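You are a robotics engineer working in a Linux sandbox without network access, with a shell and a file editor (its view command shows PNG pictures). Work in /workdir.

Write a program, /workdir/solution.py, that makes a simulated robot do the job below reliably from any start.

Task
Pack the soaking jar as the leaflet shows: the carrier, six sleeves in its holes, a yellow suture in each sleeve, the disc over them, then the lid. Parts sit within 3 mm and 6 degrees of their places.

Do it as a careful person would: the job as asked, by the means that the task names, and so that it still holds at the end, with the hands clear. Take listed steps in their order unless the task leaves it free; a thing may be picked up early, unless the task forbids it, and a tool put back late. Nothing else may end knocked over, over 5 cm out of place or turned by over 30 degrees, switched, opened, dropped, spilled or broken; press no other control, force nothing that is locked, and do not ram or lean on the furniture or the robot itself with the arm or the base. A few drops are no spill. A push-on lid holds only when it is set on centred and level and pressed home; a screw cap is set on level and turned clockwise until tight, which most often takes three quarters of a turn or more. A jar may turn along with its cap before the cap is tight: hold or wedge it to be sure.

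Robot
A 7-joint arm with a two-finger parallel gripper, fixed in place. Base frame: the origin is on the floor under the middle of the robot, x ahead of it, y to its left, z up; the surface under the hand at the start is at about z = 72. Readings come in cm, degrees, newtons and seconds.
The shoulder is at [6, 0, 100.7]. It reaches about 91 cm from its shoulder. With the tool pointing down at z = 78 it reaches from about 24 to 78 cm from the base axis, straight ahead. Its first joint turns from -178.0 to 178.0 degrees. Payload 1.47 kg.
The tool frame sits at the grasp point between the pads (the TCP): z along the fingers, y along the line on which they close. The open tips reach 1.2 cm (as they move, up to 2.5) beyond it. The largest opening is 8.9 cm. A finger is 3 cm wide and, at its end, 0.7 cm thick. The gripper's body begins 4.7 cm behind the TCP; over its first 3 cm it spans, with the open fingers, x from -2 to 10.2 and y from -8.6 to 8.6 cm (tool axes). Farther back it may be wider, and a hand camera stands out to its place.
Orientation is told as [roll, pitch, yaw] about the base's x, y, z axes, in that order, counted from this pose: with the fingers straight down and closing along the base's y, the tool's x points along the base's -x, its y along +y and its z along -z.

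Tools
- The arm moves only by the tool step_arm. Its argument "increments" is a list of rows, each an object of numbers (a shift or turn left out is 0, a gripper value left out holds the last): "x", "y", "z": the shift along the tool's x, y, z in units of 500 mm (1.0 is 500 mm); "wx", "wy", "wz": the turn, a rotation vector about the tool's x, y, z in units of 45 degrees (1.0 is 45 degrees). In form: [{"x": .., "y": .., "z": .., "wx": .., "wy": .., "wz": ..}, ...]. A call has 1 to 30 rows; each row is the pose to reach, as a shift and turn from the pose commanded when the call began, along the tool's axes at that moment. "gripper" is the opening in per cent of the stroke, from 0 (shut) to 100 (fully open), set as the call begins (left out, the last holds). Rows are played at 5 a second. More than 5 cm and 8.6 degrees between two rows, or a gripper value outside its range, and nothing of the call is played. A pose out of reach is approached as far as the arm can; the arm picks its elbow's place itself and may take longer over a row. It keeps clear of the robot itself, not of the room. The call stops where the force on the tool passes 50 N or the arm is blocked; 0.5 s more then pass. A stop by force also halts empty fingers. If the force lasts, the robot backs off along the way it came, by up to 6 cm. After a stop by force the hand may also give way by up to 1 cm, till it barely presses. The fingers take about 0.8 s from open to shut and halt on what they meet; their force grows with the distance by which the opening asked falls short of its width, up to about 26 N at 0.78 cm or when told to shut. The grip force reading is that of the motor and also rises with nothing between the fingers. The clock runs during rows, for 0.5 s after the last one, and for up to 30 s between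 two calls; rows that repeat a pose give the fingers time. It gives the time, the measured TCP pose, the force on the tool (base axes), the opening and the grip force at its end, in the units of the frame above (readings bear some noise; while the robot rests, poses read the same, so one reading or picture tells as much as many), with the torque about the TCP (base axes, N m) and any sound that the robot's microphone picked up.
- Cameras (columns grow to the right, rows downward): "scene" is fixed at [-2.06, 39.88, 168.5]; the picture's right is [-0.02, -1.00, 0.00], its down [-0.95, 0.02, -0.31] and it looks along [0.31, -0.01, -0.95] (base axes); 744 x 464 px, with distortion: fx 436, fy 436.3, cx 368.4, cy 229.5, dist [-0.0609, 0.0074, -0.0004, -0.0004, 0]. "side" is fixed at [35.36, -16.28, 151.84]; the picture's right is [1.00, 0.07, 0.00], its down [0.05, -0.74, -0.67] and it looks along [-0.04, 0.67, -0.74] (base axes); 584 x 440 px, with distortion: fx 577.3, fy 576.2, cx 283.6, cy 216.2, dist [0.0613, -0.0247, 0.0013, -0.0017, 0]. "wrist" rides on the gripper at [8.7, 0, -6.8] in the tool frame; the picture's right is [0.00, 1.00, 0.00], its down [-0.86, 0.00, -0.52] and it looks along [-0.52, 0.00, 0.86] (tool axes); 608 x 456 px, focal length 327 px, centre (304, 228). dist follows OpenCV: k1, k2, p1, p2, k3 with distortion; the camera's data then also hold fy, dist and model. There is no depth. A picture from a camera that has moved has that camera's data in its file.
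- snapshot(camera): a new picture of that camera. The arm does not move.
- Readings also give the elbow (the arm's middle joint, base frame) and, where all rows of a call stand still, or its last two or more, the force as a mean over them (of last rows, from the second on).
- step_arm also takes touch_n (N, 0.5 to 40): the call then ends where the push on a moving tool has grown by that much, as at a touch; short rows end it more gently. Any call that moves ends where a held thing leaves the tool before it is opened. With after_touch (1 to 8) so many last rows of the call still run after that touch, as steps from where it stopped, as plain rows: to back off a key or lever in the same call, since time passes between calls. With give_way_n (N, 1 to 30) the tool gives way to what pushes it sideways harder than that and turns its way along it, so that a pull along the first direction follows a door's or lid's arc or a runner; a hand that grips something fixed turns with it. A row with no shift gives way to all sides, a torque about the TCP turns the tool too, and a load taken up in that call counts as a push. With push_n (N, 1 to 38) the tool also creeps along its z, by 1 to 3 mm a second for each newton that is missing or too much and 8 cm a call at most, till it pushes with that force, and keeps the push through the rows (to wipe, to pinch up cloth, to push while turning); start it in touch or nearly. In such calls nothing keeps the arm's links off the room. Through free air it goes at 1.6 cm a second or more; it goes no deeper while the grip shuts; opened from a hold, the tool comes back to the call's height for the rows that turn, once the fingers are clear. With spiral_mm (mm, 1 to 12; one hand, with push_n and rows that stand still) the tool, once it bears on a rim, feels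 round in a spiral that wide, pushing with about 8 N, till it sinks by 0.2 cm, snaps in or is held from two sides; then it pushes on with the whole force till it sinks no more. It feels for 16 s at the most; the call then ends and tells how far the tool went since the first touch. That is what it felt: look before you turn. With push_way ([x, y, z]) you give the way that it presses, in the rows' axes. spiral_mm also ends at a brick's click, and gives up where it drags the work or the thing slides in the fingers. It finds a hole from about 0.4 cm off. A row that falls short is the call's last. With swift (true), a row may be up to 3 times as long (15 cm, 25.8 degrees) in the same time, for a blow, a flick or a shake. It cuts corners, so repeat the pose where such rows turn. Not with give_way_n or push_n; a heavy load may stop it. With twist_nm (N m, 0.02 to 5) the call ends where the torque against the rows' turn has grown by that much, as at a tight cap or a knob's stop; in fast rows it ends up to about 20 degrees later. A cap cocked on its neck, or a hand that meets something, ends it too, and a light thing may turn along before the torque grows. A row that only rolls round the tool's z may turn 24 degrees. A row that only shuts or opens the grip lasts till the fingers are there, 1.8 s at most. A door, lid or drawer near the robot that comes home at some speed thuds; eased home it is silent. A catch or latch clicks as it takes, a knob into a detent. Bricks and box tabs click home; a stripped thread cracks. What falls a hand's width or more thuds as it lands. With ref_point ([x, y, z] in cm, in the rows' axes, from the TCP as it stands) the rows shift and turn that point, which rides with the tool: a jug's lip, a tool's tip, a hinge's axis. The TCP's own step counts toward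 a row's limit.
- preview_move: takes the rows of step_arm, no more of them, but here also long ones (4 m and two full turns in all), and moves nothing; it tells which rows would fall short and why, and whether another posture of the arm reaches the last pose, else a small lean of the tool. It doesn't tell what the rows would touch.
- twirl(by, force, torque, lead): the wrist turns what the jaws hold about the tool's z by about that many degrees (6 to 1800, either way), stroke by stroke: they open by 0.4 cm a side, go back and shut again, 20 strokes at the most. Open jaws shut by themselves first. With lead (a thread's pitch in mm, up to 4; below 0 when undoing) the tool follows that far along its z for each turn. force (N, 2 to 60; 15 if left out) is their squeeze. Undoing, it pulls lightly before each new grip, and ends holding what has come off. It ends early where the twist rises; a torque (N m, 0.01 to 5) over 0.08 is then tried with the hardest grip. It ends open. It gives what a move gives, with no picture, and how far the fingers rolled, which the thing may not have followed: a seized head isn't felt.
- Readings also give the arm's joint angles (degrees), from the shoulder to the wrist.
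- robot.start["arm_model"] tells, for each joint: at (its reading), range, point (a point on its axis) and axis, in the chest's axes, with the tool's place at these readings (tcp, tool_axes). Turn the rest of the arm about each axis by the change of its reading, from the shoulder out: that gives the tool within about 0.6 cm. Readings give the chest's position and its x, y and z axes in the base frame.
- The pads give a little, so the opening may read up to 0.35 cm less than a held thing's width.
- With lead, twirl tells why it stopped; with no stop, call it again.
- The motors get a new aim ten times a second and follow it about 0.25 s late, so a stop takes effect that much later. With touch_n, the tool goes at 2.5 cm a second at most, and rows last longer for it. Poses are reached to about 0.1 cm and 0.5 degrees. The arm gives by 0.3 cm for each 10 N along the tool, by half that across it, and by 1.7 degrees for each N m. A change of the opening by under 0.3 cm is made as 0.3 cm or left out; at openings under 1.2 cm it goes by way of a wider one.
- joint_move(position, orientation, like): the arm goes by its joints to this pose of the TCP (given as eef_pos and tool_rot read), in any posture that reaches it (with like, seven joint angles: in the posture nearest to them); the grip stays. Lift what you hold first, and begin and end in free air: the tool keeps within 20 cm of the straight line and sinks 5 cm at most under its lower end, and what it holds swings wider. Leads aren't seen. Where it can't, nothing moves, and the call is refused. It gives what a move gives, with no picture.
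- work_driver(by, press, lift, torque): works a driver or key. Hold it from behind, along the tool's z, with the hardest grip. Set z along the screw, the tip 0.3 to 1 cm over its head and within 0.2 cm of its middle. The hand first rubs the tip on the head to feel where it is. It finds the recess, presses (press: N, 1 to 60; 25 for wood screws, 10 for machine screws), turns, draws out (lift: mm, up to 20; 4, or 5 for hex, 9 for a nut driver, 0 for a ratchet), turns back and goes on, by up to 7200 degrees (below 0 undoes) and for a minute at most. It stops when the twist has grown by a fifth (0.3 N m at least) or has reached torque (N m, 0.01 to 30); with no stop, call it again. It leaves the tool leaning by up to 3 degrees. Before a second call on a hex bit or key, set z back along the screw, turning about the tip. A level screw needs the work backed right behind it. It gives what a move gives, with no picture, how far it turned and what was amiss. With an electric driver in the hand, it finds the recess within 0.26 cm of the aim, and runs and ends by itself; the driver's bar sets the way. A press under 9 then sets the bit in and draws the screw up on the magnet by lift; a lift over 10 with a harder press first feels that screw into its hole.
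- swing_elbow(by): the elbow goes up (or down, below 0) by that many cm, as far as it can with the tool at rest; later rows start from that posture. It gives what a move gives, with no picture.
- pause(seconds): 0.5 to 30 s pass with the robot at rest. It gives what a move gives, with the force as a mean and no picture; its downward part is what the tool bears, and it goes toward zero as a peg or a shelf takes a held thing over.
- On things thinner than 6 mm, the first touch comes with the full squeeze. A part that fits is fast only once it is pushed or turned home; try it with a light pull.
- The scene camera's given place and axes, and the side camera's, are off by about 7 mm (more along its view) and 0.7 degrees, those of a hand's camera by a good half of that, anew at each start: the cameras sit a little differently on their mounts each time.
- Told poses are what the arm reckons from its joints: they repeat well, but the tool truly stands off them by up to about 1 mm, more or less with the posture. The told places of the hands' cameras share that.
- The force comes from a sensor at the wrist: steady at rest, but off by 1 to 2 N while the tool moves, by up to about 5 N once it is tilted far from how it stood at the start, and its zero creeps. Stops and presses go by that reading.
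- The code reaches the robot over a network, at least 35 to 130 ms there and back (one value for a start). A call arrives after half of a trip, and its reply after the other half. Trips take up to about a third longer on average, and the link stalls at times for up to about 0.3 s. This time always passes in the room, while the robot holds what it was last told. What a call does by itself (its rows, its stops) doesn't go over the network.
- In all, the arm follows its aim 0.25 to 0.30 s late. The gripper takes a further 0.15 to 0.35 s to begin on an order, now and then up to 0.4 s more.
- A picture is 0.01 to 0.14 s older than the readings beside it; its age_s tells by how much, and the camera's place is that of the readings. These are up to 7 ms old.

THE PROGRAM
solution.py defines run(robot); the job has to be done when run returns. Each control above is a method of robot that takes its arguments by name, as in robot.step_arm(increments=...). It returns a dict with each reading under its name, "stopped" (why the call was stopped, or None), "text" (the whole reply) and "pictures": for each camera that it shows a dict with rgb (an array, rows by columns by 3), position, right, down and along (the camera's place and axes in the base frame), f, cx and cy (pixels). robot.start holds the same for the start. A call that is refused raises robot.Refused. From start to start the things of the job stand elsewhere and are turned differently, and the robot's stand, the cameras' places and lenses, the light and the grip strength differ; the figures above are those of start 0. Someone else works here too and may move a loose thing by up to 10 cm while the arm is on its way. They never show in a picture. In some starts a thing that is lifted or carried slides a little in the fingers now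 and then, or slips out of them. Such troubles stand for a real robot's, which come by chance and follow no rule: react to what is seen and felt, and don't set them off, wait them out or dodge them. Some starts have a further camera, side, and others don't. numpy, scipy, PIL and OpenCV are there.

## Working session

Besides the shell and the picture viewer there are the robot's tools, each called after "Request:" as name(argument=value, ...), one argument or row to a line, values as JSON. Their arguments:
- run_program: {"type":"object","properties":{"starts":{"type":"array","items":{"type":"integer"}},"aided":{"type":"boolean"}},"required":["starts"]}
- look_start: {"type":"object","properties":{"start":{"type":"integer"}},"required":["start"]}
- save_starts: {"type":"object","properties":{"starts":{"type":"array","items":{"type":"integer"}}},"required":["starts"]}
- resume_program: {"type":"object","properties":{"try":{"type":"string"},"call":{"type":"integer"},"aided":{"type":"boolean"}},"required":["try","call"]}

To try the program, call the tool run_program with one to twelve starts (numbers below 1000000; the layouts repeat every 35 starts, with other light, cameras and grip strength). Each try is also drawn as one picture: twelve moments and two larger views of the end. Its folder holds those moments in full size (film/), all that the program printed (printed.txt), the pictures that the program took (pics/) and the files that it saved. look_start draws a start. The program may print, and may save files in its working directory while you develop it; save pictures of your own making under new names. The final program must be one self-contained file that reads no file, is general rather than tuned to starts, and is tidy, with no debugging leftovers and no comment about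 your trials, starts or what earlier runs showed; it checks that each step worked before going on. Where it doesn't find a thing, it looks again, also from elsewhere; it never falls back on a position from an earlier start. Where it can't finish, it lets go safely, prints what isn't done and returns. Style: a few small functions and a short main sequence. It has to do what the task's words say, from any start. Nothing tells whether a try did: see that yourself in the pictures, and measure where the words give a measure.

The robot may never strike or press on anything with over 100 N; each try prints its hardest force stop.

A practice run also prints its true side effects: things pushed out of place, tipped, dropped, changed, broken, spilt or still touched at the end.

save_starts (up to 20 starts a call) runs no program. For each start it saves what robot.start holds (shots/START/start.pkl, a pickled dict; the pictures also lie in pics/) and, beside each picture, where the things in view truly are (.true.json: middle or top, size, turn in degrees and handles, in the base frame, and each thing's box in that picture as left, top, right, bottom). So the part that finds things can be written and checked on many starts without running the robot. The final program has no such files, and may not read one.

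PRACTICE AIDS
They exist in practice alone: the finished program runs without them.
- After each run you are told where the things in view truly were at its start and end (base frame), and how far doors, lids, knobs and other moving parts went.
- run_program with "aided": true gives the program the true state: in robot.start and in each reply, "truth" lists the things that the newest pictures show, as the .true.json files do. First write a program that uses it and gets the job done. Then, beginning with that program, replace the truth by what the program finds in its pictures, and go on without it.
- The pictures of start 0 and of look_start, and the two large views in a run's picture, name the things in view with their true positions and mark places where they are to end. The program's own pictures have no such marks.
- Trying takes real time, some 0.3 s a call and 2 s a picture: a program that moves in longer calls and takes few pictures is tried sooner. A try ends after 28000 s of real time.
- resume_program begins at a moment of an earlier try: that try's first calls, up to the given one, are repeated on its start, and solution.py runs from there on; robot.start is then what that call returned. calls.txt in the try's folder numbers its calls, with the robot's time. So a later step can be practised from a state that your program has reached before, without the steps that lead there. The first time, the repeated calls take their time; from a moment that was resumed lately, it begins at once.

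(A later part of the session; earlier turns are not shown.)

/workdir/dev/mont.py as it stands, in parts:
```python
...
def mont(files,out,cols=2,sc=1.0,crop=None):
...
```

```bash
cd /workdir && ls dev runs && cat dev/aided2.py
```

```text
dev:
aided.py
aided2.py
base0.py
cal0.py
cal1.py
m.png
m2.png
meas.py
meas2.py
mont.py
obs.pkl
plan0.py
scene_a.png
seelog.py
sheet.py
side_a.png
summ.py
tops.py
wrist_a.png
x0.npy
x2.npy

runs:
003_start0
004_start0
005_start0
006_start0
007_start0
008_start15
008_start17
008_start20
008_start3
008_start8
008_start9
import numpy as np, pickle, time
from scipy.spatial.transform import Rotation as Rot
np.set_printoptions(precision=2,suppress=True,linewidth=170)
SH=np.array([6,0,100.7]); UP=np.array([0,0,1.])
def wrap(a): return (a+180)%360-180
def az(p): return np.degrees(np.arctan2(p[1],p[0]-6))
def frame(h,t):
    h,t=np.radians(h),np.radians(t)
    x=np.array([np.cos(h)*np.cos(t),np.sin(h)*np.cos(t),np.sin(t)]); z=np.array([np.cos(h)*np.sin(t),np.sin(h)*np.sin(t),-np.cos(t)])
    return np.c_[x,np.cross(z,x),z]
def spare(p,R):
    d=R.T@(SH-p); return 64.9-np.hypot(np.hypot(d[0],d[1])-7.6,d[2]+24.7)
def gap(q,w):
    x,y,z=q[:,0],abs(q[:,1]),q[:,2]; h=2.5-z
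    def box(*d): d=np.array(d); return np.linalg.norm(np.maximum(d,0),axis=0)+np.minimum(d.max(0),0)
    return np.min([box(abs(x)-1.6,(y-w/2-0.7-0.45*np.clip(h,0,9))*.91,-h),box(abs(x)-2.7,y-6,z+4.7),box(abs(x-6)-4.5,y-1.7,z+4.7),box(abs(x)-6,y-5,z+7.5)],0)
def G(t): return np.array([-min(1,t/15),0,2.45])
def tcp(P,h,t): return np.array(P,float)-frame(h,t)@G(t)
class Hand:
    def __init__(s,robot):
        s.r=robot; s.take(robot.start); s.cp,s.cR=s.p,s.R; s.h=np.degrees(np.arctan2(s.R[1,0],s.R[0,0])); s.h=az(s.p)+wrap(s.h-az(s.p)); s.t=0; s.log=[]; s.truth={}; s.busy=None
    def take(s,r):
        s.last=r; s.p=np.array(r['eef_pos'],float); s.R=Rot.from_euler('xyz',r['tool_rot'],degrees=True).as_matrix()@np.diag([-1.,1,-1])
    def rows(s,poses):
        return [dict(zip(('x','y','z','wx','wy','wz'),map(float,np.r_[s.cR.T@(p-s.cp)/50,Rot.from_matrix(s.cR.T@R).as_rotvec(degrees=True)/45]))) for p,R in poses]
    def go(s,p,h=None,t=None,w=None,step=4.,rest=1,**kw):
        p=np.array(p,float); h=s.h if h is None else az(p)+wrap(h-az(p)); t=s.t if t is None else t
        n=int(max(1,np.ceil(np.linalg.norm(p-s.cp)/step),np.ceil(np.hypot(h-s.h,t-s.t)/7.5)))
        poses=[(s.cp+(p-s.cp)*f,frame(s.h+(h-s.h)*f,s.t+(t-s.t)*f)) for f in np.arange(1,n+1)/n]
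        poses+=poses[-1:]*rest
        if w is not None: kw['gripper']=float(np.clip(w/8.88*100,0,100))
        s.h,s.t=h,t
        while poses:
            part,poses=poses[:22],poses[22:]
            s.take(s.r.step_arm(increments=s.rows(part),**kw)); s.cp,s.cR=part[-1]
            if s.last['stopped'] or np.linalg.norm(s.p-s.cp)>.4:
                print('   !!',s.last['stopped'],s.p,'wanted',s.cp,s.last['ft_force']); s.cp=s.p; break
        if 'sound' in s.last['text']: print(s.last['text'])
        return s.last['stopped']
    def fine(s,p,h=None,t=None,**kw):
        s.go(p,h,t,rest=2,**kw)
        for i in range(2):
            if np.linalg.norm(s.p-p)<.08: break
            s.cp=s.cp+(s.p-p)*.7; s.go(p,rest=2)
    def grip(s,w):
        s.take(s.r.step_arm(increments=s.rows([(s.cp,s.cR)]),gripper=float(w/8.88*100)))
        print('   grip',w,s.last['grip_width'],s.last['finger_force'],s.last['ft_force'],s.last['time'])
    def look(s,tag,cam='wrist'):
        r=s.r.snapshot(camera=cam); s.log.append(dict(tag=tag,cam=cam,pic={k:v for k,v in r['pictures'][cam].items()},truth=r['truth'],p=s.p,R=s.R,w=s.last['grip_width'],h=s.h,t=s.t))
        for n in set(t['name'] for t in r['truth']):
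            l=get(r['truth'],n)
            if len(l)==(6 if n in ('needle sleeve','suture hank') else 1):
                for a,b in zip(s.truth.get(n,[]),l):
                    if np.linalg.norm(np.subtract(a['centre'],b['centre']))>.35 and n!=s.busy: print('EVENT moved',tag,n,a['centre'],b['centre'],b['tilt'],s.last['time'])
                s.truth[n]=l
        return r['truth']
def ringpts(c,r,z,n=40): a=np.linspace(0,2*np.pi,n,endpoint=False); return np.c_[c[0]+r*np.cos(a),c[1]+r*np.sin(a),np.full(n,z)]
def rod(c,r,z0,z1): return np.vstack([ringpts(c,r,z,8) for z in np.arange(z1,z0,-.5)])
def headings(P,ztop,t,obs,w,pref=0,cap=.6):
    best=(-9,0,0)
    for d in range(-150,151,5):
        h=az(P)+d; R=frame(h,t)
        if min(spare(tcp([P[0],P[1],z],h,t),R) for z in (P[2],ztop))<.8: continue
        c=gap((obs-tcp(P,h,t))@R,w).min()
        sc=min(c,cap)-abs(d-pref)*.0005
        if sc>best[0]: best=(sc,h,c)
    return best
def plan(A,zA,oA,wA,B,zB,oB,wB):
    best=None
    for t in range(0,43,3):
        a,b=headings(A,zA,t,oA,wA),headings(B,zB,t,oB,wB)
        sc=min(a[0],b[0])-t*.012
        if best is None or sc>best[0]: best=(sc,t,a[1],b[1],a[2],b[2])
    print('  plan',np.array(best)); return best[1:4]
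def run(robot):
    import sys; sys.stdout=open('out.txt','w',buffering=1)
    H=Hand(robot)
    try: job(H,robot)
    finally: pickle.dump(H.log,open('log.pkl','wb'))
def get(T,n): return [t for t in T if t['name']==n]
def say(T,n): print('   ',n,[(t['centre'],t['tilt'],t['yaw']) for t in get(T,n)])

class Lost(Exception): pass
def job(H,robot):
    T=robot.start['truth']
    for n in set(t['name'] for t in T): H.truth[n]=get(T,n)
    xy=lambda n,k=0:np.array(H.truth[n][k]['centre'][:2])
    C,J,D,L,S,U='suture carrier','glass soaking jar','hold-down disc','domed lid','needle sleeve','suture hank'
    def obs(skip):
        o=[rod(xy(C),.4,79,83.6),ringpts(xy(J),5.3,80),ringpts(xy(J),5.0,80),rod(xy(L),1.1,77,79),ringpts(xy(L),4,75.5)]+[rod(t['centre'],.45,75,78.6) for t in H.truth[S]+H.truth[U]]
        o=np.vstack(o); return o[np.linalg.norm(o[:,:2]-skip,axis=1)>1.3] if skip is not None else o
    H.go([*H.p[:2],max(H.p[2],98)])
    def survey(tag):
        c=xy(C); a=az(c); u=np.array([np.cos(np.radians(a)),np.sin(np.radians(a))]); v=np.array([-u[1],u[0]])
        for s in (-18,0,18):
            q=c+u*4+v*s; H.go([*q,100],a,31,w=8.88,rest=2); H.look(tag)
    survey('survey')
    car=xy(C); a=az(car)
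    for d,t,z in ((-140,0,89),(-70,0,89),(0,0,89),(0,25,89),(70,0,89),(140,0,89)):
        H.go([*car,z],a+d,t,rest=3); H.look('cal')
    for n,z in ((J,87),(D,87),(L,87)):
        for d,t in ((-40,24),(40,24)):
            H.go(tcp([*xy(n),z],az(xy(n))+d,t)-frame(az(xy(n)),0)[:,0]*3,az(xy(n))+d,t,rest=3); H.look('see '+n)
    def held(tag,n,k,T):
        l=get(T,n)
        if not l: return
        t=min(l,key=lambda t:np.linalg.norm(t['centre']-H.p)); print('   HELD',tag,n,H.R.T@(t['centre']-H.p),t['tilt'],H.last['grip_width'],H.last['finger_force'],H.last['time'])
    def carry(tag,n,k,zG,zA,wA,B,zB,skip,zh,wB,touch):
        print(tag,k)
        def go(*a,**kw):
            r=H.go(*a,**kw)
            if r and 'left the tool' in r or H.last['grip_width']<.2:
                print('EVENT slip',tag,k,H.last['time'],H.p,'from',A,H.last['text'].replace('\n','; ')); raise Lost
        for attempt in range(3):
            A=np.array([*xy(n,k),zG]); Bp=[*B(),zB]
            t,hA,hB=plan(A,zA,obs(A[:2]),wA,Bp,zA,obs(xy(J) if skip else None),wB)
            H.go(tcp([*A[:2],86],hA,t),hA,t,w=wA)
            H.fine(tcp([*A[:2],A[2]+4],hA,t)); H.look(tag+' pre')
            if np.linalg.norm(xy(n,k)-A[:2])>.3: H.go(H.cp+UP*6); continue
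            if H.truth[n][k]['tilt']>10: H.go(H.cp+UP*6); return
            H.fine(tcp(A,hA,t),step=2); H.grip(0); H.busy=n
            try:
                go(tcp([*A[:2],zA],hA,t),step=2); held('up',n,k,H.look(tag+' up'))
                go(tcp([*B(),zA],hB,t),hB,t,rest=2); held('over',n,k,H.look(tag+' over'))
                H.fine(tcp([*B(),zh],hB,t)); held('hover',n,k,H.look(tag+' hover'))
                go(tcp([*B(),zB],hB,t),step=.5,touch_n=touch); print('   down',H.p+H.R@G(t),H.last['ft_force'])
                if n==L:
                    H.go(H.cp,rest=5,push_n=12,push_way=list(H.cR.T@-UP)); print('   pressed',H.p+H.R@G(t),H.last['ft_force'],H.last['text'][-200:])
                H.grip(wB); H.go(H.cp+UP*7,step=2,rest=2); H.look(tag+' done'); print('   DONE',H.truth[n][k]['centre'],H.truth[n][k]['tilt']); H.busy=None
                return
            except Lost:
                H.last=robot.pause(seconds=1.0); print(H.last['text'].replace('\n','; '))
                H.go([*H.p[:2],max(H.p[2],92)],w=8.88,rest=2); H.look('lost'); H.look('lost','scene'); survey('lost'); print('EVENT lies',[(t['centre'],t['tilt']) for t in H.truth[n]]); H.busy=None
    def hole(k):
        a=np.radians(H.truth[C][0]['yaw']+60*k); return lambda:xy(C)+2.9*np.array([np.cos(a),np.sin(a)])
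    carry('carrier',C,0,80.6,90.5,3,lambda:xy(J),80.4,True,89.3,3,4)
    for k in range(6): carry('sleeve',S,k,77.4,89,1.8,hole(k),79.8,False,82.5,1.6,3)
    for k in range(6): carry('suture',U,k,77.5,89,1.8,hole(k),80.2,False,85,1.4,3)
    carry('disc',D,0,72.7,86,3.6,lambda:xy(C),80.3,True,85,3.2,4)
    carry('lid',L,0,77.6,90.3,4,lambda:xy(J),84.3,True,87,4,4)
    H.look('end','scene')
    import io,sys
```

```bash
cd /workdir && cat dev/meas2.py; echo ------; cat dev/cal1.py; echo -----; cat dev/seelog.py dev/mont.py
```

```text
exec(open('dev/meas.py').read().split("if __name__=='__main__':\n  C")[0])
def gray(p):
    if 'g' not in p: p['g']=gaussian_filter(p['rgb'].astype(float).mean(2),0.6)
    return p['g']
def ring(c,r,z,a): return np.c_[c[0]+r*np.cos(a),c[1]+r*np.sin(a),np.full(len(a),z)]
def edges(p,x,c,r,z,arc,pol,win):
    o,_=cam(p,x); a0=np.arctan2(o[1]-c[1],o[0]-c[0])
    a=a0+np.radians(np.linspace(*arc,int(12+r*10)))
    uv=proj(p,x,ring(c,r,z,a)); t=proj(p,x,ring(c,r,z,a+.01))-uv; n=np.c_[t[:,1],-t[:,0]]; n/=np.linalg.norm(n,axis=1)[:,None]
    n*=np.sign(((proj(p,x,ring(c,r+.01,z,a))-uv)*n).sum(1))[:,None]
    s=np.arange(-win-.5,win+.6,.1); q=uv[:,None]+n[:,None]*s[None,:,None]
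    v=map_coordinates(gray(p),[q[...,1],q[...,0]],order=3,mode='nearest'); g=(v[:,10:]-v[:,:-10]); g=g*pol if pol else abs(g)
    k=g.argmax(1); ok=(g.max(1)>2)&(k>0)&(k<g.shape[1]-1)&(uv>3).all(1)&(uv<[604,452]).all(1)
    return a[ok],(uv+n*s[5:-5][k][:,None])[ok],n[ok]
def fit(par,fixed,feats,wins=(4,2,1.5,1.2)):
    names=[k for k in par if k not in fixed]
    def unp(v): d=dict(par); d.update(zip(names,v)); return d
    xx=lambda d:np.array([d['x%d'%i] for i in range(6)])
    v=np.array([par[k] for k in names],float)
    for w in wins:
        d=unp(v); E=[edges(p,xx(d),*f(d),arc,pol,w) for p,f,arc,pol in feats]
        def res(v):
            d=unp(v); return np.concatenate([((proj(p,xx(d),ring(*f(d),a))-uv)*n).sum(1) for (p,f,_,_),(a,uv,n) in zip(feats,E)])
        s=least_squares(res,v,loss='soft_l1',f_scale=.3); v=s.x
    d=unp(v); print({k:round(float(d[k]),3) for k in names},'rms',np.sqrt(np.mean(s.fun**2)).round(2)); return d
par={'x%d'%i:X[i] for i in range(6)}
par.update(cx=28.19,cy=44.77,yaw=-58,R=2.9,rh=.37,zh=75.45,rc=.52,zt=75.6,rt=4.65,rs=.27,zs=83,rb=4.7,zb=72.05,rsh=.55,zsh=79.6)
F=[]
c=lambda d:(d['cx'],d['cy'])
for p in W4[4:10]+[W4[-1],W3[2],W3[3]]:
    steep=p['along'][2]<-.8
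    F.append((p,lambda d:(c(d),d['rt'],d['zt']),(-150,150) if steep else (-80,80),-1))
    F.append((p,lambda d:(c(d),4.7,72.03),(-40,40),-1))
    if p is not W4[-1]: F.append((p,lambda d:(c(d),d['rs'],83),(-180,180),-1))
    for k in range(6):
        h=lambda d,k=k:(d['cx']+d['R']*np.cos(np.radians(d['yaw']+60*k)),d['cy']+d['R']*np.sin(np.radians(d['yaw']+60*k)))
        F.append((p,lambda d,h=h:(h(d),d['rh'],d['zh']),(-180,180) if steep else (110,250),1))
        if steep: F.append((p,lambda d,h=h:(h(d),d['rc'],d['zt']),(100,260),1))
par['x1']-=.1;par['x2']-=.17
d=fit(par,['zs','rb','zb','rsh','zsh'],F)
X2=np.array([d['x%d'%i] for i in range(6)]); np.save('dev/x2.npy',X2)
fx=['x%d'%i for i in range(6)]; base={k:d[k] for k in fx}
print('shoulder'); fit(dict(base,cx=d['cx'],cy=d['cy'],r=.55,z=79.6),fx+['cx','cy'],[(p,lambda d:(c(d),d['r'],d['z']),arc,-1) for p in W4[4:9] for arc in((-100,-40),(40,100))],(2,1.5))
print('jar'); J=fit(dict(base,cx=42.6,cy=54.7,ri=5.0,ro=5.3,z=80,zf=72.4,rf=5.0),fx,[(W3[6],lambda d:(c(d),d['ro'],d['z']),(-180,180),0),(W3[6],lambda d:(c(d),d['ri'],d['z']),(-180,180),0),(W3[6],lambda d:(c(d),d['ro'],72.0),(-60,60),0),(W3[6],lambda d:(c(d),d['ri'],d['zf']),(100,260),0)],(2,1.5,1.2))
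print('disc'); F=[]
for p in (W3[5],W4[3],W3[6]):
    F+=[(p,lambda d:(c(d),d['r'],d['z']),(-180,180),-1),(p,lambda d:(c(d),d['rb'],73.6),(-180,180),1),(p,lambda d:(c(d),d['rk'],73.6),(-70,70),-1)]
    for k in range(6):
        for nm,o in (('R1',30),('R2',0)):
            F.append((p,lambda d,k=k,nm=nm,o=o:((d['cx']+d[nm]*np.cos(np.radians(d['yaw']+60*k+o)),d['cy']+d[nm]*np.sin(np.radians(d['yaw']+60*k+o))),d['rh'],d['z']),(-180,180),1))
D=fit(dict(base,cx=34.5,cy=67.2,r=3.8,z=72.2,rb=.42,rk=1.05,R1=3.1,R2=1.9,yaw=-73,rh=.2),fx,F,(3,2,1.5))
print('lid'); p=W3[7]
L=fit(dict(base,cx=52,cy=30.4,r=5.5,z=72.7,rd=4.8,rk=1.1),fx+['rd'],[(p,lambda d:(c(d),5.5,d['z']),(-130,130),-1),(p,lambda d:(c(d),d['rk'],78.9),(100,260),1)],(3,2,1.5))
print('sleeves'); F=[]
for p in (W3[4],W4[10]):
    for k in range(6):
        h=lambda d,k=k:(d['cx']+d['s']*(k-2.5)*np.cos(np.radians(d['yaw'])),d['cy']+d['s']*(k-2.5)*np.sin(np.radians(d['yaw'])))
        F+=[(p,lambda d,h=h:(h(d),d['ro'],d['z']),(-180,180),-1),(p,lambda d,h=h:(h(d),d['ri'],d['z']),(-180,180),1)]
S=fit(dict(base,cx=13.7,cy=54,s=3,yaw=-44,ro=.47,ri=.34,z=78.4),fx,F,(2,1.5))
hs=[S['s']*(k-2.5)*np.array([np.cos(np.radians(S['yaw'])),np.sin(np.radians(S['yaw']))]) for k in (2,3)]
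mont([show(W4[-1],c(d),[(4.7,72),(4.7,d['zt']),(.55,75.6),(.55,79.6),(.35,79.6),(.35,83)],x=X2),show(W3[6],c(J),[(5.3,72),(J['ro'],J['z']),(J['ri'],J['z']),(J['ri'],J['zf'])],x=X2),
 show(W3[7],c(L),[(5.5,L['z']),(4.8,L['z']),(L['rk'],78.9),(L['rk'],77.7)],x=X2),
 show(W4[11],c(S),[(r,z,h) for h in hs for r,z in ((S['ro'],78.4),(.35,77.2),(.35,75.2),(.5,74.8))],x=X2),
 show(W4[12],(37,27.8),[(r,z,np.array([s,-s])*1.06) for s in (-1,1) for r,z in ((.1,78.8),(.25,78),(.25,76),(.45,74.8))],x=X2),
 show(W4[12],c(L),[(5.5,L['z']),(5,72),(L['rk'],78.9),(L['rk'],77.7)],x=X2)],'dev/m.png',3)
------
exec(open('dev/cal0.py').read().split("if __name__")[0].replace('print(','(lambda *a:0)('))
obs=pickle.load(open('dev/obs.pkl','rb'))
def model(y):
    a=np.radians(y[4]+60*np.arange(6)); return np.c_[y[0]+y[3]*np.cos(a),y[1]+y[3]*np.sin(a),np.full(6,y[2])]
def res(v):
    x=v[:6]; H=model(v[6:])
    r=[proj(W[i][1],x,H[k])[0]-uv for i,k,uv in obs]
    return np.r_[np.ravel(r),x[:3]/0.4*0.3,x[3:]/0.4*0.3]
s=least_squares(res,np.r_[np.zeros(6),28.2,44.8,75.4,2.9,-58])
print(s.x, np.std(s.fun)); print(s.fun[:-6].reshape(-1,12))
print(np.sqrt(np.diag(np.linalg.inv(s.jac.T@s.jac)))*0.3)
np.save('dev/x0.npy',s.x)
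-----
import sys,pickle,cv2,re; sys.path.insert(0,'dev')
from mont import mont
def load(run):
    import glob; return pickle.load(open(glob.glob(f'runs/{int(run):03d}_*')[0]+'/log.pkl','rb'))
if __name__=='__main__':
    L=load(sys.argv[1]); sel=[(i,l) for i,l in enumerate(L) if re.search(sys.argv[2],l['tag'])]
    sel=sel[eval('slice(%s)'%sys.argv[3])] if len(sys.argv)>3 else sel
    crop=eval(sys.argv[4]) if len(sys.argv)>4 else None; sc=float(sys.argv[5]) if len(sys.argv)>5 else 1; cols=int(sys.argv[6]) if len(sys.argv)>6 else 3
    ims=[]
    for i,l in sel:
        im=l['pic']['rgb'][:,:,::-1]
        if crop: im=im[crop[1]:crop[3],crop[0]:crop[2]]
        im=cv2.resize(im,None,fx=sc,fy=sc,interpolation=cv2.INTER_CUBIC); cv2.putText(im,'%d %s t%d'%(i,l['tag'],l['t']),(4,18),0,.6,(0,0,255),2); ims.append(im)
    mont(ims,'dev/m.png',cols)
import sys, cv2, numpy as np
def mont(files,out,cols=2,sc=1.0,crop=None):
    ims=[]
    for f in files:
        im=cv2.imread(f) if isinstance(f,str) else f
        if crop: im=im[crop[1]:crop[3],crop[0]:crop[2]]
        if sc!=1: im=cv2.resize(im,None,fx=sc,fy=sc,interpolation=cv2.INTER_CUBIC if sc>1 else cv2.INTER_AREA)
        im=im.copy()
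        if isinstance(f,str): cv2.putText(im,f.split('/')[-1][:-4],(5,18),0,0.6,(0,0,255),2)
        ims.append(im)
    H=max(i.shape[0] for i in ims);W=max(i.shape[1] for i in ims)
    ims=[cv2.copyMakeBorder(i,0,H-i.shape[0],0,W-i.shape[1],0) for i in ims]
    while len(ims)%cols: ims.append(ims[0]*0)
    cv2.imwrite(out,np.vstack([np.hstack(ims[i:i+cols]) for i in range(0,len(ims),cols)]))
if __name__=='__main__':
    import argparse
    a=argparse.ArgumentParser();a.add_argument('f',nargs='+');a.add_argument('-o',default='dev/m.png');a.add_argument('-c',type=int,default=2);a.add_argument('-s',type=float,default=1);a.add_argument('--crop',type=int,nargs=4)
    a=a.parse_args();mont(a.f,a.o,a.c,a.s,a.crop)
```

```bash
cd /workdir && cat dev/meas.py | head -40; echo ----; cat dev/cal0.py | head -40; grep -h -E "EVENT|pressed" runs/008*/out.txt | cut -c1-400; grep -h HELD runs/008_start3/out.txt
```

```text
exec(open('dev/cal0.py').read().split("if __name__")[0].replace('print(','(lambda *a:0)('))
from scipy.ndimage import map_coordinates, gaussian_filter
import sys; sys.path.insert(0,'dev')
from mont import mont
X=np.load('dev/x0.npy')[:6]
W3=[r['pictures']['wrist'] for r in pickle.load(open('runs/003_start0/log.pkl','rb')) if 'wrist' in r['pictures']]
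W4=[p for l,p in W]
def circ(c,r,z,n=90):
    a=np.linspace(0,2*np.pi,n,endpoint=False); return np.c_[c[0]+r*np.cos(a),c[1]+r*np.sin(a),np.full(n,z)]
def show(p,c,circles,sc=4,pad=12,x=X):
    uv=[proj(p,x,circ(np.array(c)+(k[2] if len(k)>2 else 0),k[0],k[1],int(20+k[0]*14))) for k in circles]; al=np.vstack(uv)
    lo=np.maximum(al.min(0)-pad,0).astype(int); hi=(al.max(0)+pad).astype(int)
    im=p['rgb'][lo[1]:hi[1],lo[0]:hi[0],::-1]
    sc=min(620/im.shape[0],620/im.shape[1])
    im=cv2.resize(im,None,fx=sc,fy=sc,interpolation=cv2.INTER_CUBIC)
    for q in (al-lo+0.5)*sc-0.5: cv2.circle(im,tuple(np.round(q).astype(int)),1,(0,0,255),-1)
    return im
if __name__=='__main__':
  C=[28.19,44.77]
  car=[(4.7,72),(4.7,75.5),(4.6,75.6),(.5,75.6),(.5,79.6),(.3,83)]+[(r,z,2.9*np.array([np.cos(a),np.sin(a)])) for a in np.radians(-58+60*np.arange(6)) for r,z in((.52,75.6),(.37,75.45))]
  ims=[show(W4[4],C,car),show(W4[-1],C,car),show(W3[3],C,car)]
  ims+=[show(W3[6],[42.6,54.7],[(5.3,72),(5.3,80),(5.0,80),(5.0,72.4)])]
  ims+=[show(W3[5],[34.5,67.2],[(3.8,72.2),(1.0,73.6),(.38,73.6)]+[(.2,72.2,r*np.array([np.cos(a+d),np.sin(a+d)])) for a in np.radians(-73+60*np.arange(6)) for r,d in((3.1,0),(1.9,np.pi/6))])]
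  ims+=[show(W3[7],[52,30.4],[(5.5,72.6),(4.7,72.7),(1.0,79),(1.0,77.6)])]
  mont(ims,'dev/m.png',3)
----
import pickle, numpy as np, cv2
from scipy.spatial.transform import Rotation as Rot
from scipy.optimize import least_squares
np.set_printoptions(precision=3,suppress=True,linewidth=160)
R0=np.diag([-1.,1.,-1.])
def rot(rpy): return Rot.from_euler('xyz',rpy,degrees=True).as_matrix()@R0
log=pickle.load(open('runs/004_start0/log.pkl','rb'))
W=[(l,r['pictures']['wrist']) for l,r in log if 'wrist' in r['pictures']]
print(log[0][1]['taken'], log[0][1]['text'][:600])
for l,p in W:
    R=rot(l['tool_rot']); C=np.c_[p['right'],p['down'],p['along']]
    print(R.T@(p['position']-l['eef_pos']), Rot.from_matrix(R.T@C).as_euler('zyx',degrees=True),p['f'])
def cam(p,x):
    C=np.c_[p['right'],p['down'],p['along']]
    return p['position']+C@x[:3], C@Rot.from_rotvec(x[3:6],degrees=True).as_matrix()
def proj(p,x,P):
    o,C=cam(p,x); q=(np.atleast_2d(P)-o)@C
    f=p['f']*(1+(x[6] if len(x)>6 else 0))
    return q[:,:2]/q[:,2:]*f+[p['cx'],p['cy']]
def back(p,x,uv,z):
    o,C=cam(p,x); uv=np.atleast_2d(uv); d=np.c_[(uv-[p['cx'],p['cy']])/p['f'],np.ones(len(uv))]@C.T
    return o+d*((z-o[2])/d[:,2])[:,None]
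if __name__=='__main__':
  obs=[]
  H=np.array([[28.2+2.9*np.cos(a),44.8+2.9*np.sin(a),75.4] for a in np.radians(-58+60*np.arange(6))])
  for i in range(4,10):
    l,p=W[i]; g=cv2.cvtColor(p['rgb'],cv2.COLOR_RGB2GRAY)
    n,lab,st,ce=cv2.connectedComponentsWithStats((g<110).astype(np.uint8))
    for k in range(1,n):
        if 20<st[k,4]<200 and st[k,4]>0.65*st[k,2]*st[k,3]:
            P=back(p,np.zeros(6),ce[k],75.4)[0]
            if abs(np.hypot(*(P[:2]-[28.2,44.8]))-2.9)<0.8:
                a=np.degrees(np.arctan2(P[1]-44.8,P[0]-28.2))
                print(i,P,a,st[k]); obs.append((i,int(round((a+58-0)/60))%6,ce[k]))
  pickle.dump(obs,open('dev/obs.pkl','wb'))
EVENT moved sleeve hover suture carrier [35.2, 60.5, 78.1] [33.3, 62.0, 78.1] 0 148.0
EVENT moved sleeve hover glass soaking jar [35.0, 60.4, 76.0] [33.4, 61.9, 76.0] 0 148.0
EVENT moved sleeve done suture carrier [33.3, 62.0, 78.1] [32.4, 62.7, 78.1] 0 153.9
EVENT moved sleeve done glass soaking jar [33.4, 61.9, 76.0] [32.5, 62.5, 76.0] 0 153.9
   pressed [32.55 62.62 84.8 ] [-2.2, -2.5, 10.8] ow: [11.1, 25.91, 114.39]
   pressed [46.02 66.14 84.81] [-2.6, -5.1, 10.6] lbow: [22.8, 21.9, 111.7]
   pressed [49.49 62.24 84.79] [-3.2, -5.5, 10.5] ow: [19.6, 22.81, 114.1]
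   pressed [30.34 58.01 84.77] [-0.2, -2.5, 11.7] ow: [22.89, 16.5, 118.81]
EVENT moved survey suture hank [26.5, 40.9, 75.7] [24.1, 42.8, 75.7] 2 5.1
EVENT moved survey suture hank [28.8, 39.0, 75.7] [26.5, 40.9, 75.7] 2 5.1
EVENT moved survey suture hank [31.1, 37.1, 75.7] [28.8, 39.0, 75.7] 2 5.1
EVENT moved survey suture hank [33.4, 35.2, 75.7] [31.1, 37.1, 75.7] 2 5.1
EVENT moved survey suture hank [35.7, 33.3, 75.7] [33.4, 35.2, 75.7] 2 5.1
EVENT moved lid pre domed lid [42.5, 52.8, 75.5] [34.9, 47.7, 75.5] 0 346.5
   pressed [30.15 64.4  84.78] [-1.6, -3.0, 11.4] ow: [18.6, 23.1, 114.61]
   pressed [21.01 73.51 84.76] [-0.5, -3.4, 11.1] bow: [6.69, 27.19, 112.8]
   HELD up suture carrier [ 0.09 -0.06  5.56] 0 0.8 28.0 64.7
   HELD over suture carrier [ 0.06 -0.08  5.52] 0 0.8 27.8 66.8
   HELD hover suture carrier [ 0.04 -0.12  5.47] 0 0.8 27.4 69.3
   HELD up needle sleeve [-0.36 -0.05  4.27] 0 0.84 28.0 88.1
   HELD over needle sleeve [-0.27 -0.08  4.34] 0 0.84 28.1 91.0
   HELD hover needle sleeve [-0.29  0.01  4.3 ] 0 0.84 27.3 92.5
   HELD up needle sleeve [-0.7  -0.04  4.29] 0 0.84 28.5 108.7
   HELD over needle sleeve [-0.69  0.09  4.31] 0 0.84 28.1 112.2
   HELD hover needle sleeve [-0.67  0.01  4.32] 0 0.84 28.1 114.9
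   HELD up needle sleeve [ 0.01 -0.    4.38] 0 0.84 27.5 133.6
   HELD over needle sleeve [ 0.01 -0.06  4.39] 0 0.84 27.9 136.3
   HELD hover needle sleeve [ 0.02 -0.05  4.38] 0 0.84 27.9 137.8
   HELD up needle sleeve [-0.57 -0.03  4.39] 1 0.88 28.0 152.8
   HELD over needle sleeve [-0.66  0.04  4.35] 1 0.88 27.7 159.1
   HELD hover needle sleeve [-0.66  0.09  4.33] 1 0.84 27.2 161.8
   HELD up needle sleeve [-0.57 -0.07  4.32] 1 0.84 27.4 182.5
   HELD over needle sleeve [-0.63 -0.03  4.32] 0 0.84 27.9 186.4
   HELD hover needle sleeve [-0.64 -0.    4.32] 0 0.84 27.9 187.9
   HELD up needle sleeve [-0.22  0.01  4.25] 1 0.84 28.0 203.3
   HELD over needle sleeve [-0.24 -0.1   4.34] 1 0.84 27.4 205.6
   HELD hover needle sleeve [-0.24 -0.01  4.28] 0 0.84 27.6 207.1
   HELD up suture hank [-0.41  0.01  4.16] 2 0.44 26.0 222.8
   HELD over suture hank [-0.3  -0.03  4.19] 2 0.44 26.6 225.3
   HELD hover suture hank [-0.32 -0.04  4.18] 2 0.44 26.4 226.6
   HELD up suture hank [-0.68 -0.01  4.16] 2 0.44 26.2 242.1
   HELD over suture hank [-0.6   0.03  4.17] 2 0.44 26.1 245.6
   HELD hover suture hank [-0.62  0.04  4.12] 2 0.44 25.9 248.1
   HELD up suture hank [-1.52  0.03  4.19] 2 0.48 26.2 266.4
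   HELD over suture hank [-1.54 -0.1   4.1 ] 2 0.44 26.5 269.3
   HELD hover suture hank [-1.6  -0.1   4.17] 2 0.44 25.9 271.8
   HELD up suture hank [-0.65 -0.04  4.16] 2 0.44 26.4 288.8
   HELD over suture hank [-0.79 -0.01  4.25] 3 0.44 25.9 293.9
   HELD hover suture hank [-0.73  0.02  4.25] 2 0.44 25.7 296.4
   HELD up suture hank [-0.6  -0.04  4.19] 2 0.44 26.5 314.1
   HELD over suture hank [-0.73  0.01  4.15] 2 0.44 25.8 317.6
   HELD hover suture hank [-0.68 -0.02  4.17] 2 0.44 25.9 318.9
   HELD up suture hank [-0.37 -0.09  4.19] 2 0.44 25.7 334.7
   HELD over suture hank [-0.4  -0.12  4.16] 2 0.44 26.0 337.6
   HELD hover suture hank [-0.31 -0.04  4.08] 2 0.44 26.2 340.1
   HELD up hold-down disc [ 0.01 -0.09  2.36] 0 2.2 27.5 359.8
   HELD over hold-down disc [ 0.08 -0.05  2.31] 0 2.2 28.0 361.9
   HELD hover hold-down disc [ 0.08 -0.05  2.3 ] 0 2.2 28.8 363.2
   HELD up domed lid [-0.04 -0.06  4.49] 0 2.36 27.8 378.2
   HELD over domed lid [-0.1  -0.08  4.54] 0 2.36 28.0 380.3
   HELD hover domed lid [-0.02 -0.05  4.58] 0 2.36 28.2 381.6
```

View /workdir/start0/pics/000_side.png

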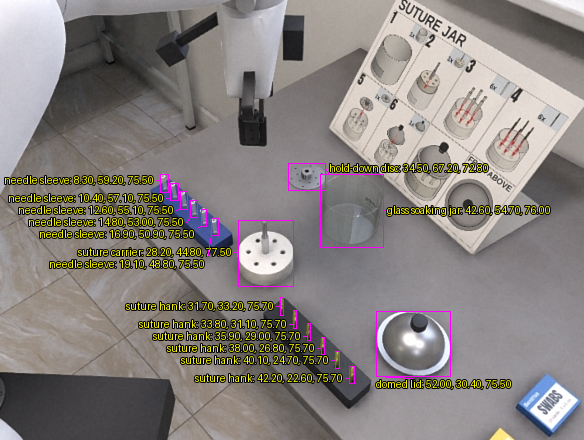

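```bash
cd /workdir && cat > dev/seelog.py <<'E'
import sys,pickle,cv2,re,glob; sys.path.insert(0,'dev')
from mont import mont
def load(run):
    return [(d.split('/')[-1],l) for d in sorted(glob.glob(f'runs/{run}')) for l in pickle.load(open(d+'/log.pkl','rb'))]
if __name__=='__main__':
    L=load(sys.argv[1]); sel=[(i,d,l) for i,(d,l) in enumerate(L) if re.search(sys.argv[2],l['tag'])]
    sel=sel[eval('slice(%s)'%sys.argv[3])] if len(sys.argv)>3 else sel
    crop=eval(sys.argv[4]) if len(sys.argv)>4 else None; sc=float(sys.argv[5]) if len(sys.argv)>5 else 1; cols=int(sys.argv[6]) if len(sys.argv)>6 else 3
    ims=[]
    for i,d,l in sel:
        im=l['pic']['rgb'][:,:,::-1]
        if crop: im=im[crop[1]:crop[3],crop[0]:crop[2]]
        im=cv2.resize(im,None,fx=sc,fy=sc,interpolation=cv2.INTER_CUBIC); cv2.putText(im,'%s %d %s t%d'%(d.split('start')[1],i,l['tag'],l['t']),(4,18),0,.6,(0,0,255),2); ims.append(im)
    mont(ims,'dev/m.png',cols)
E
python3 dev/seelog.py '008_*' survey 0,9 None 1 3
```

```text
(no output)
```

View /workdir/dev/m.png

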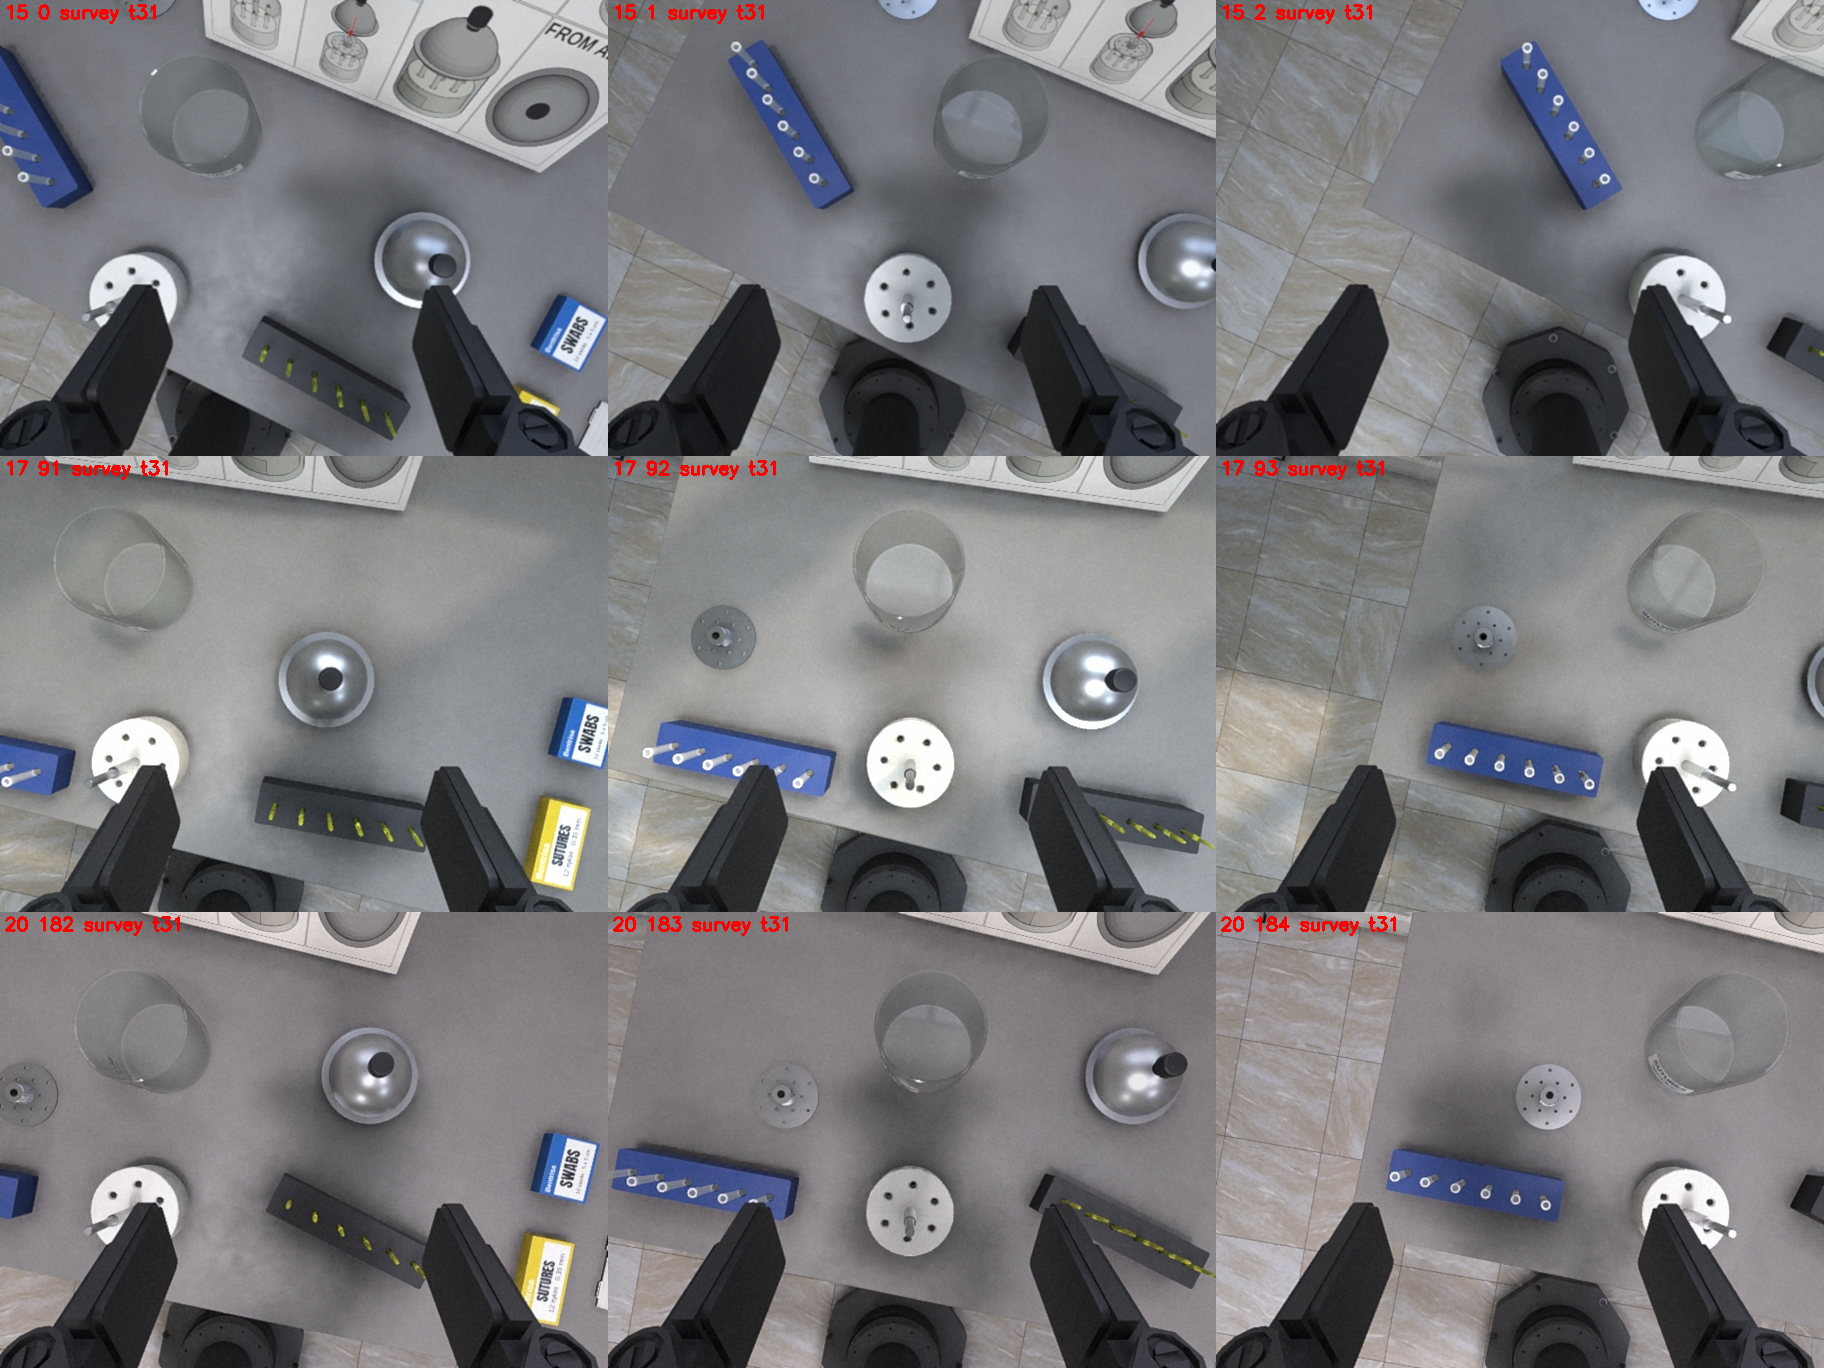

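```bash
cd /workdir && python3 dev/seelog.py '008_start20' 'carrier|disc|lid' 6,24 None 0.75 4 && cp dev/m.png dev/m2.png; python3 dev/seelog.py '008_start20' 'sleeve|suture ' 20,60,1 '(184,140,424,400)' 0.95 10
```

```text
(no output)
```

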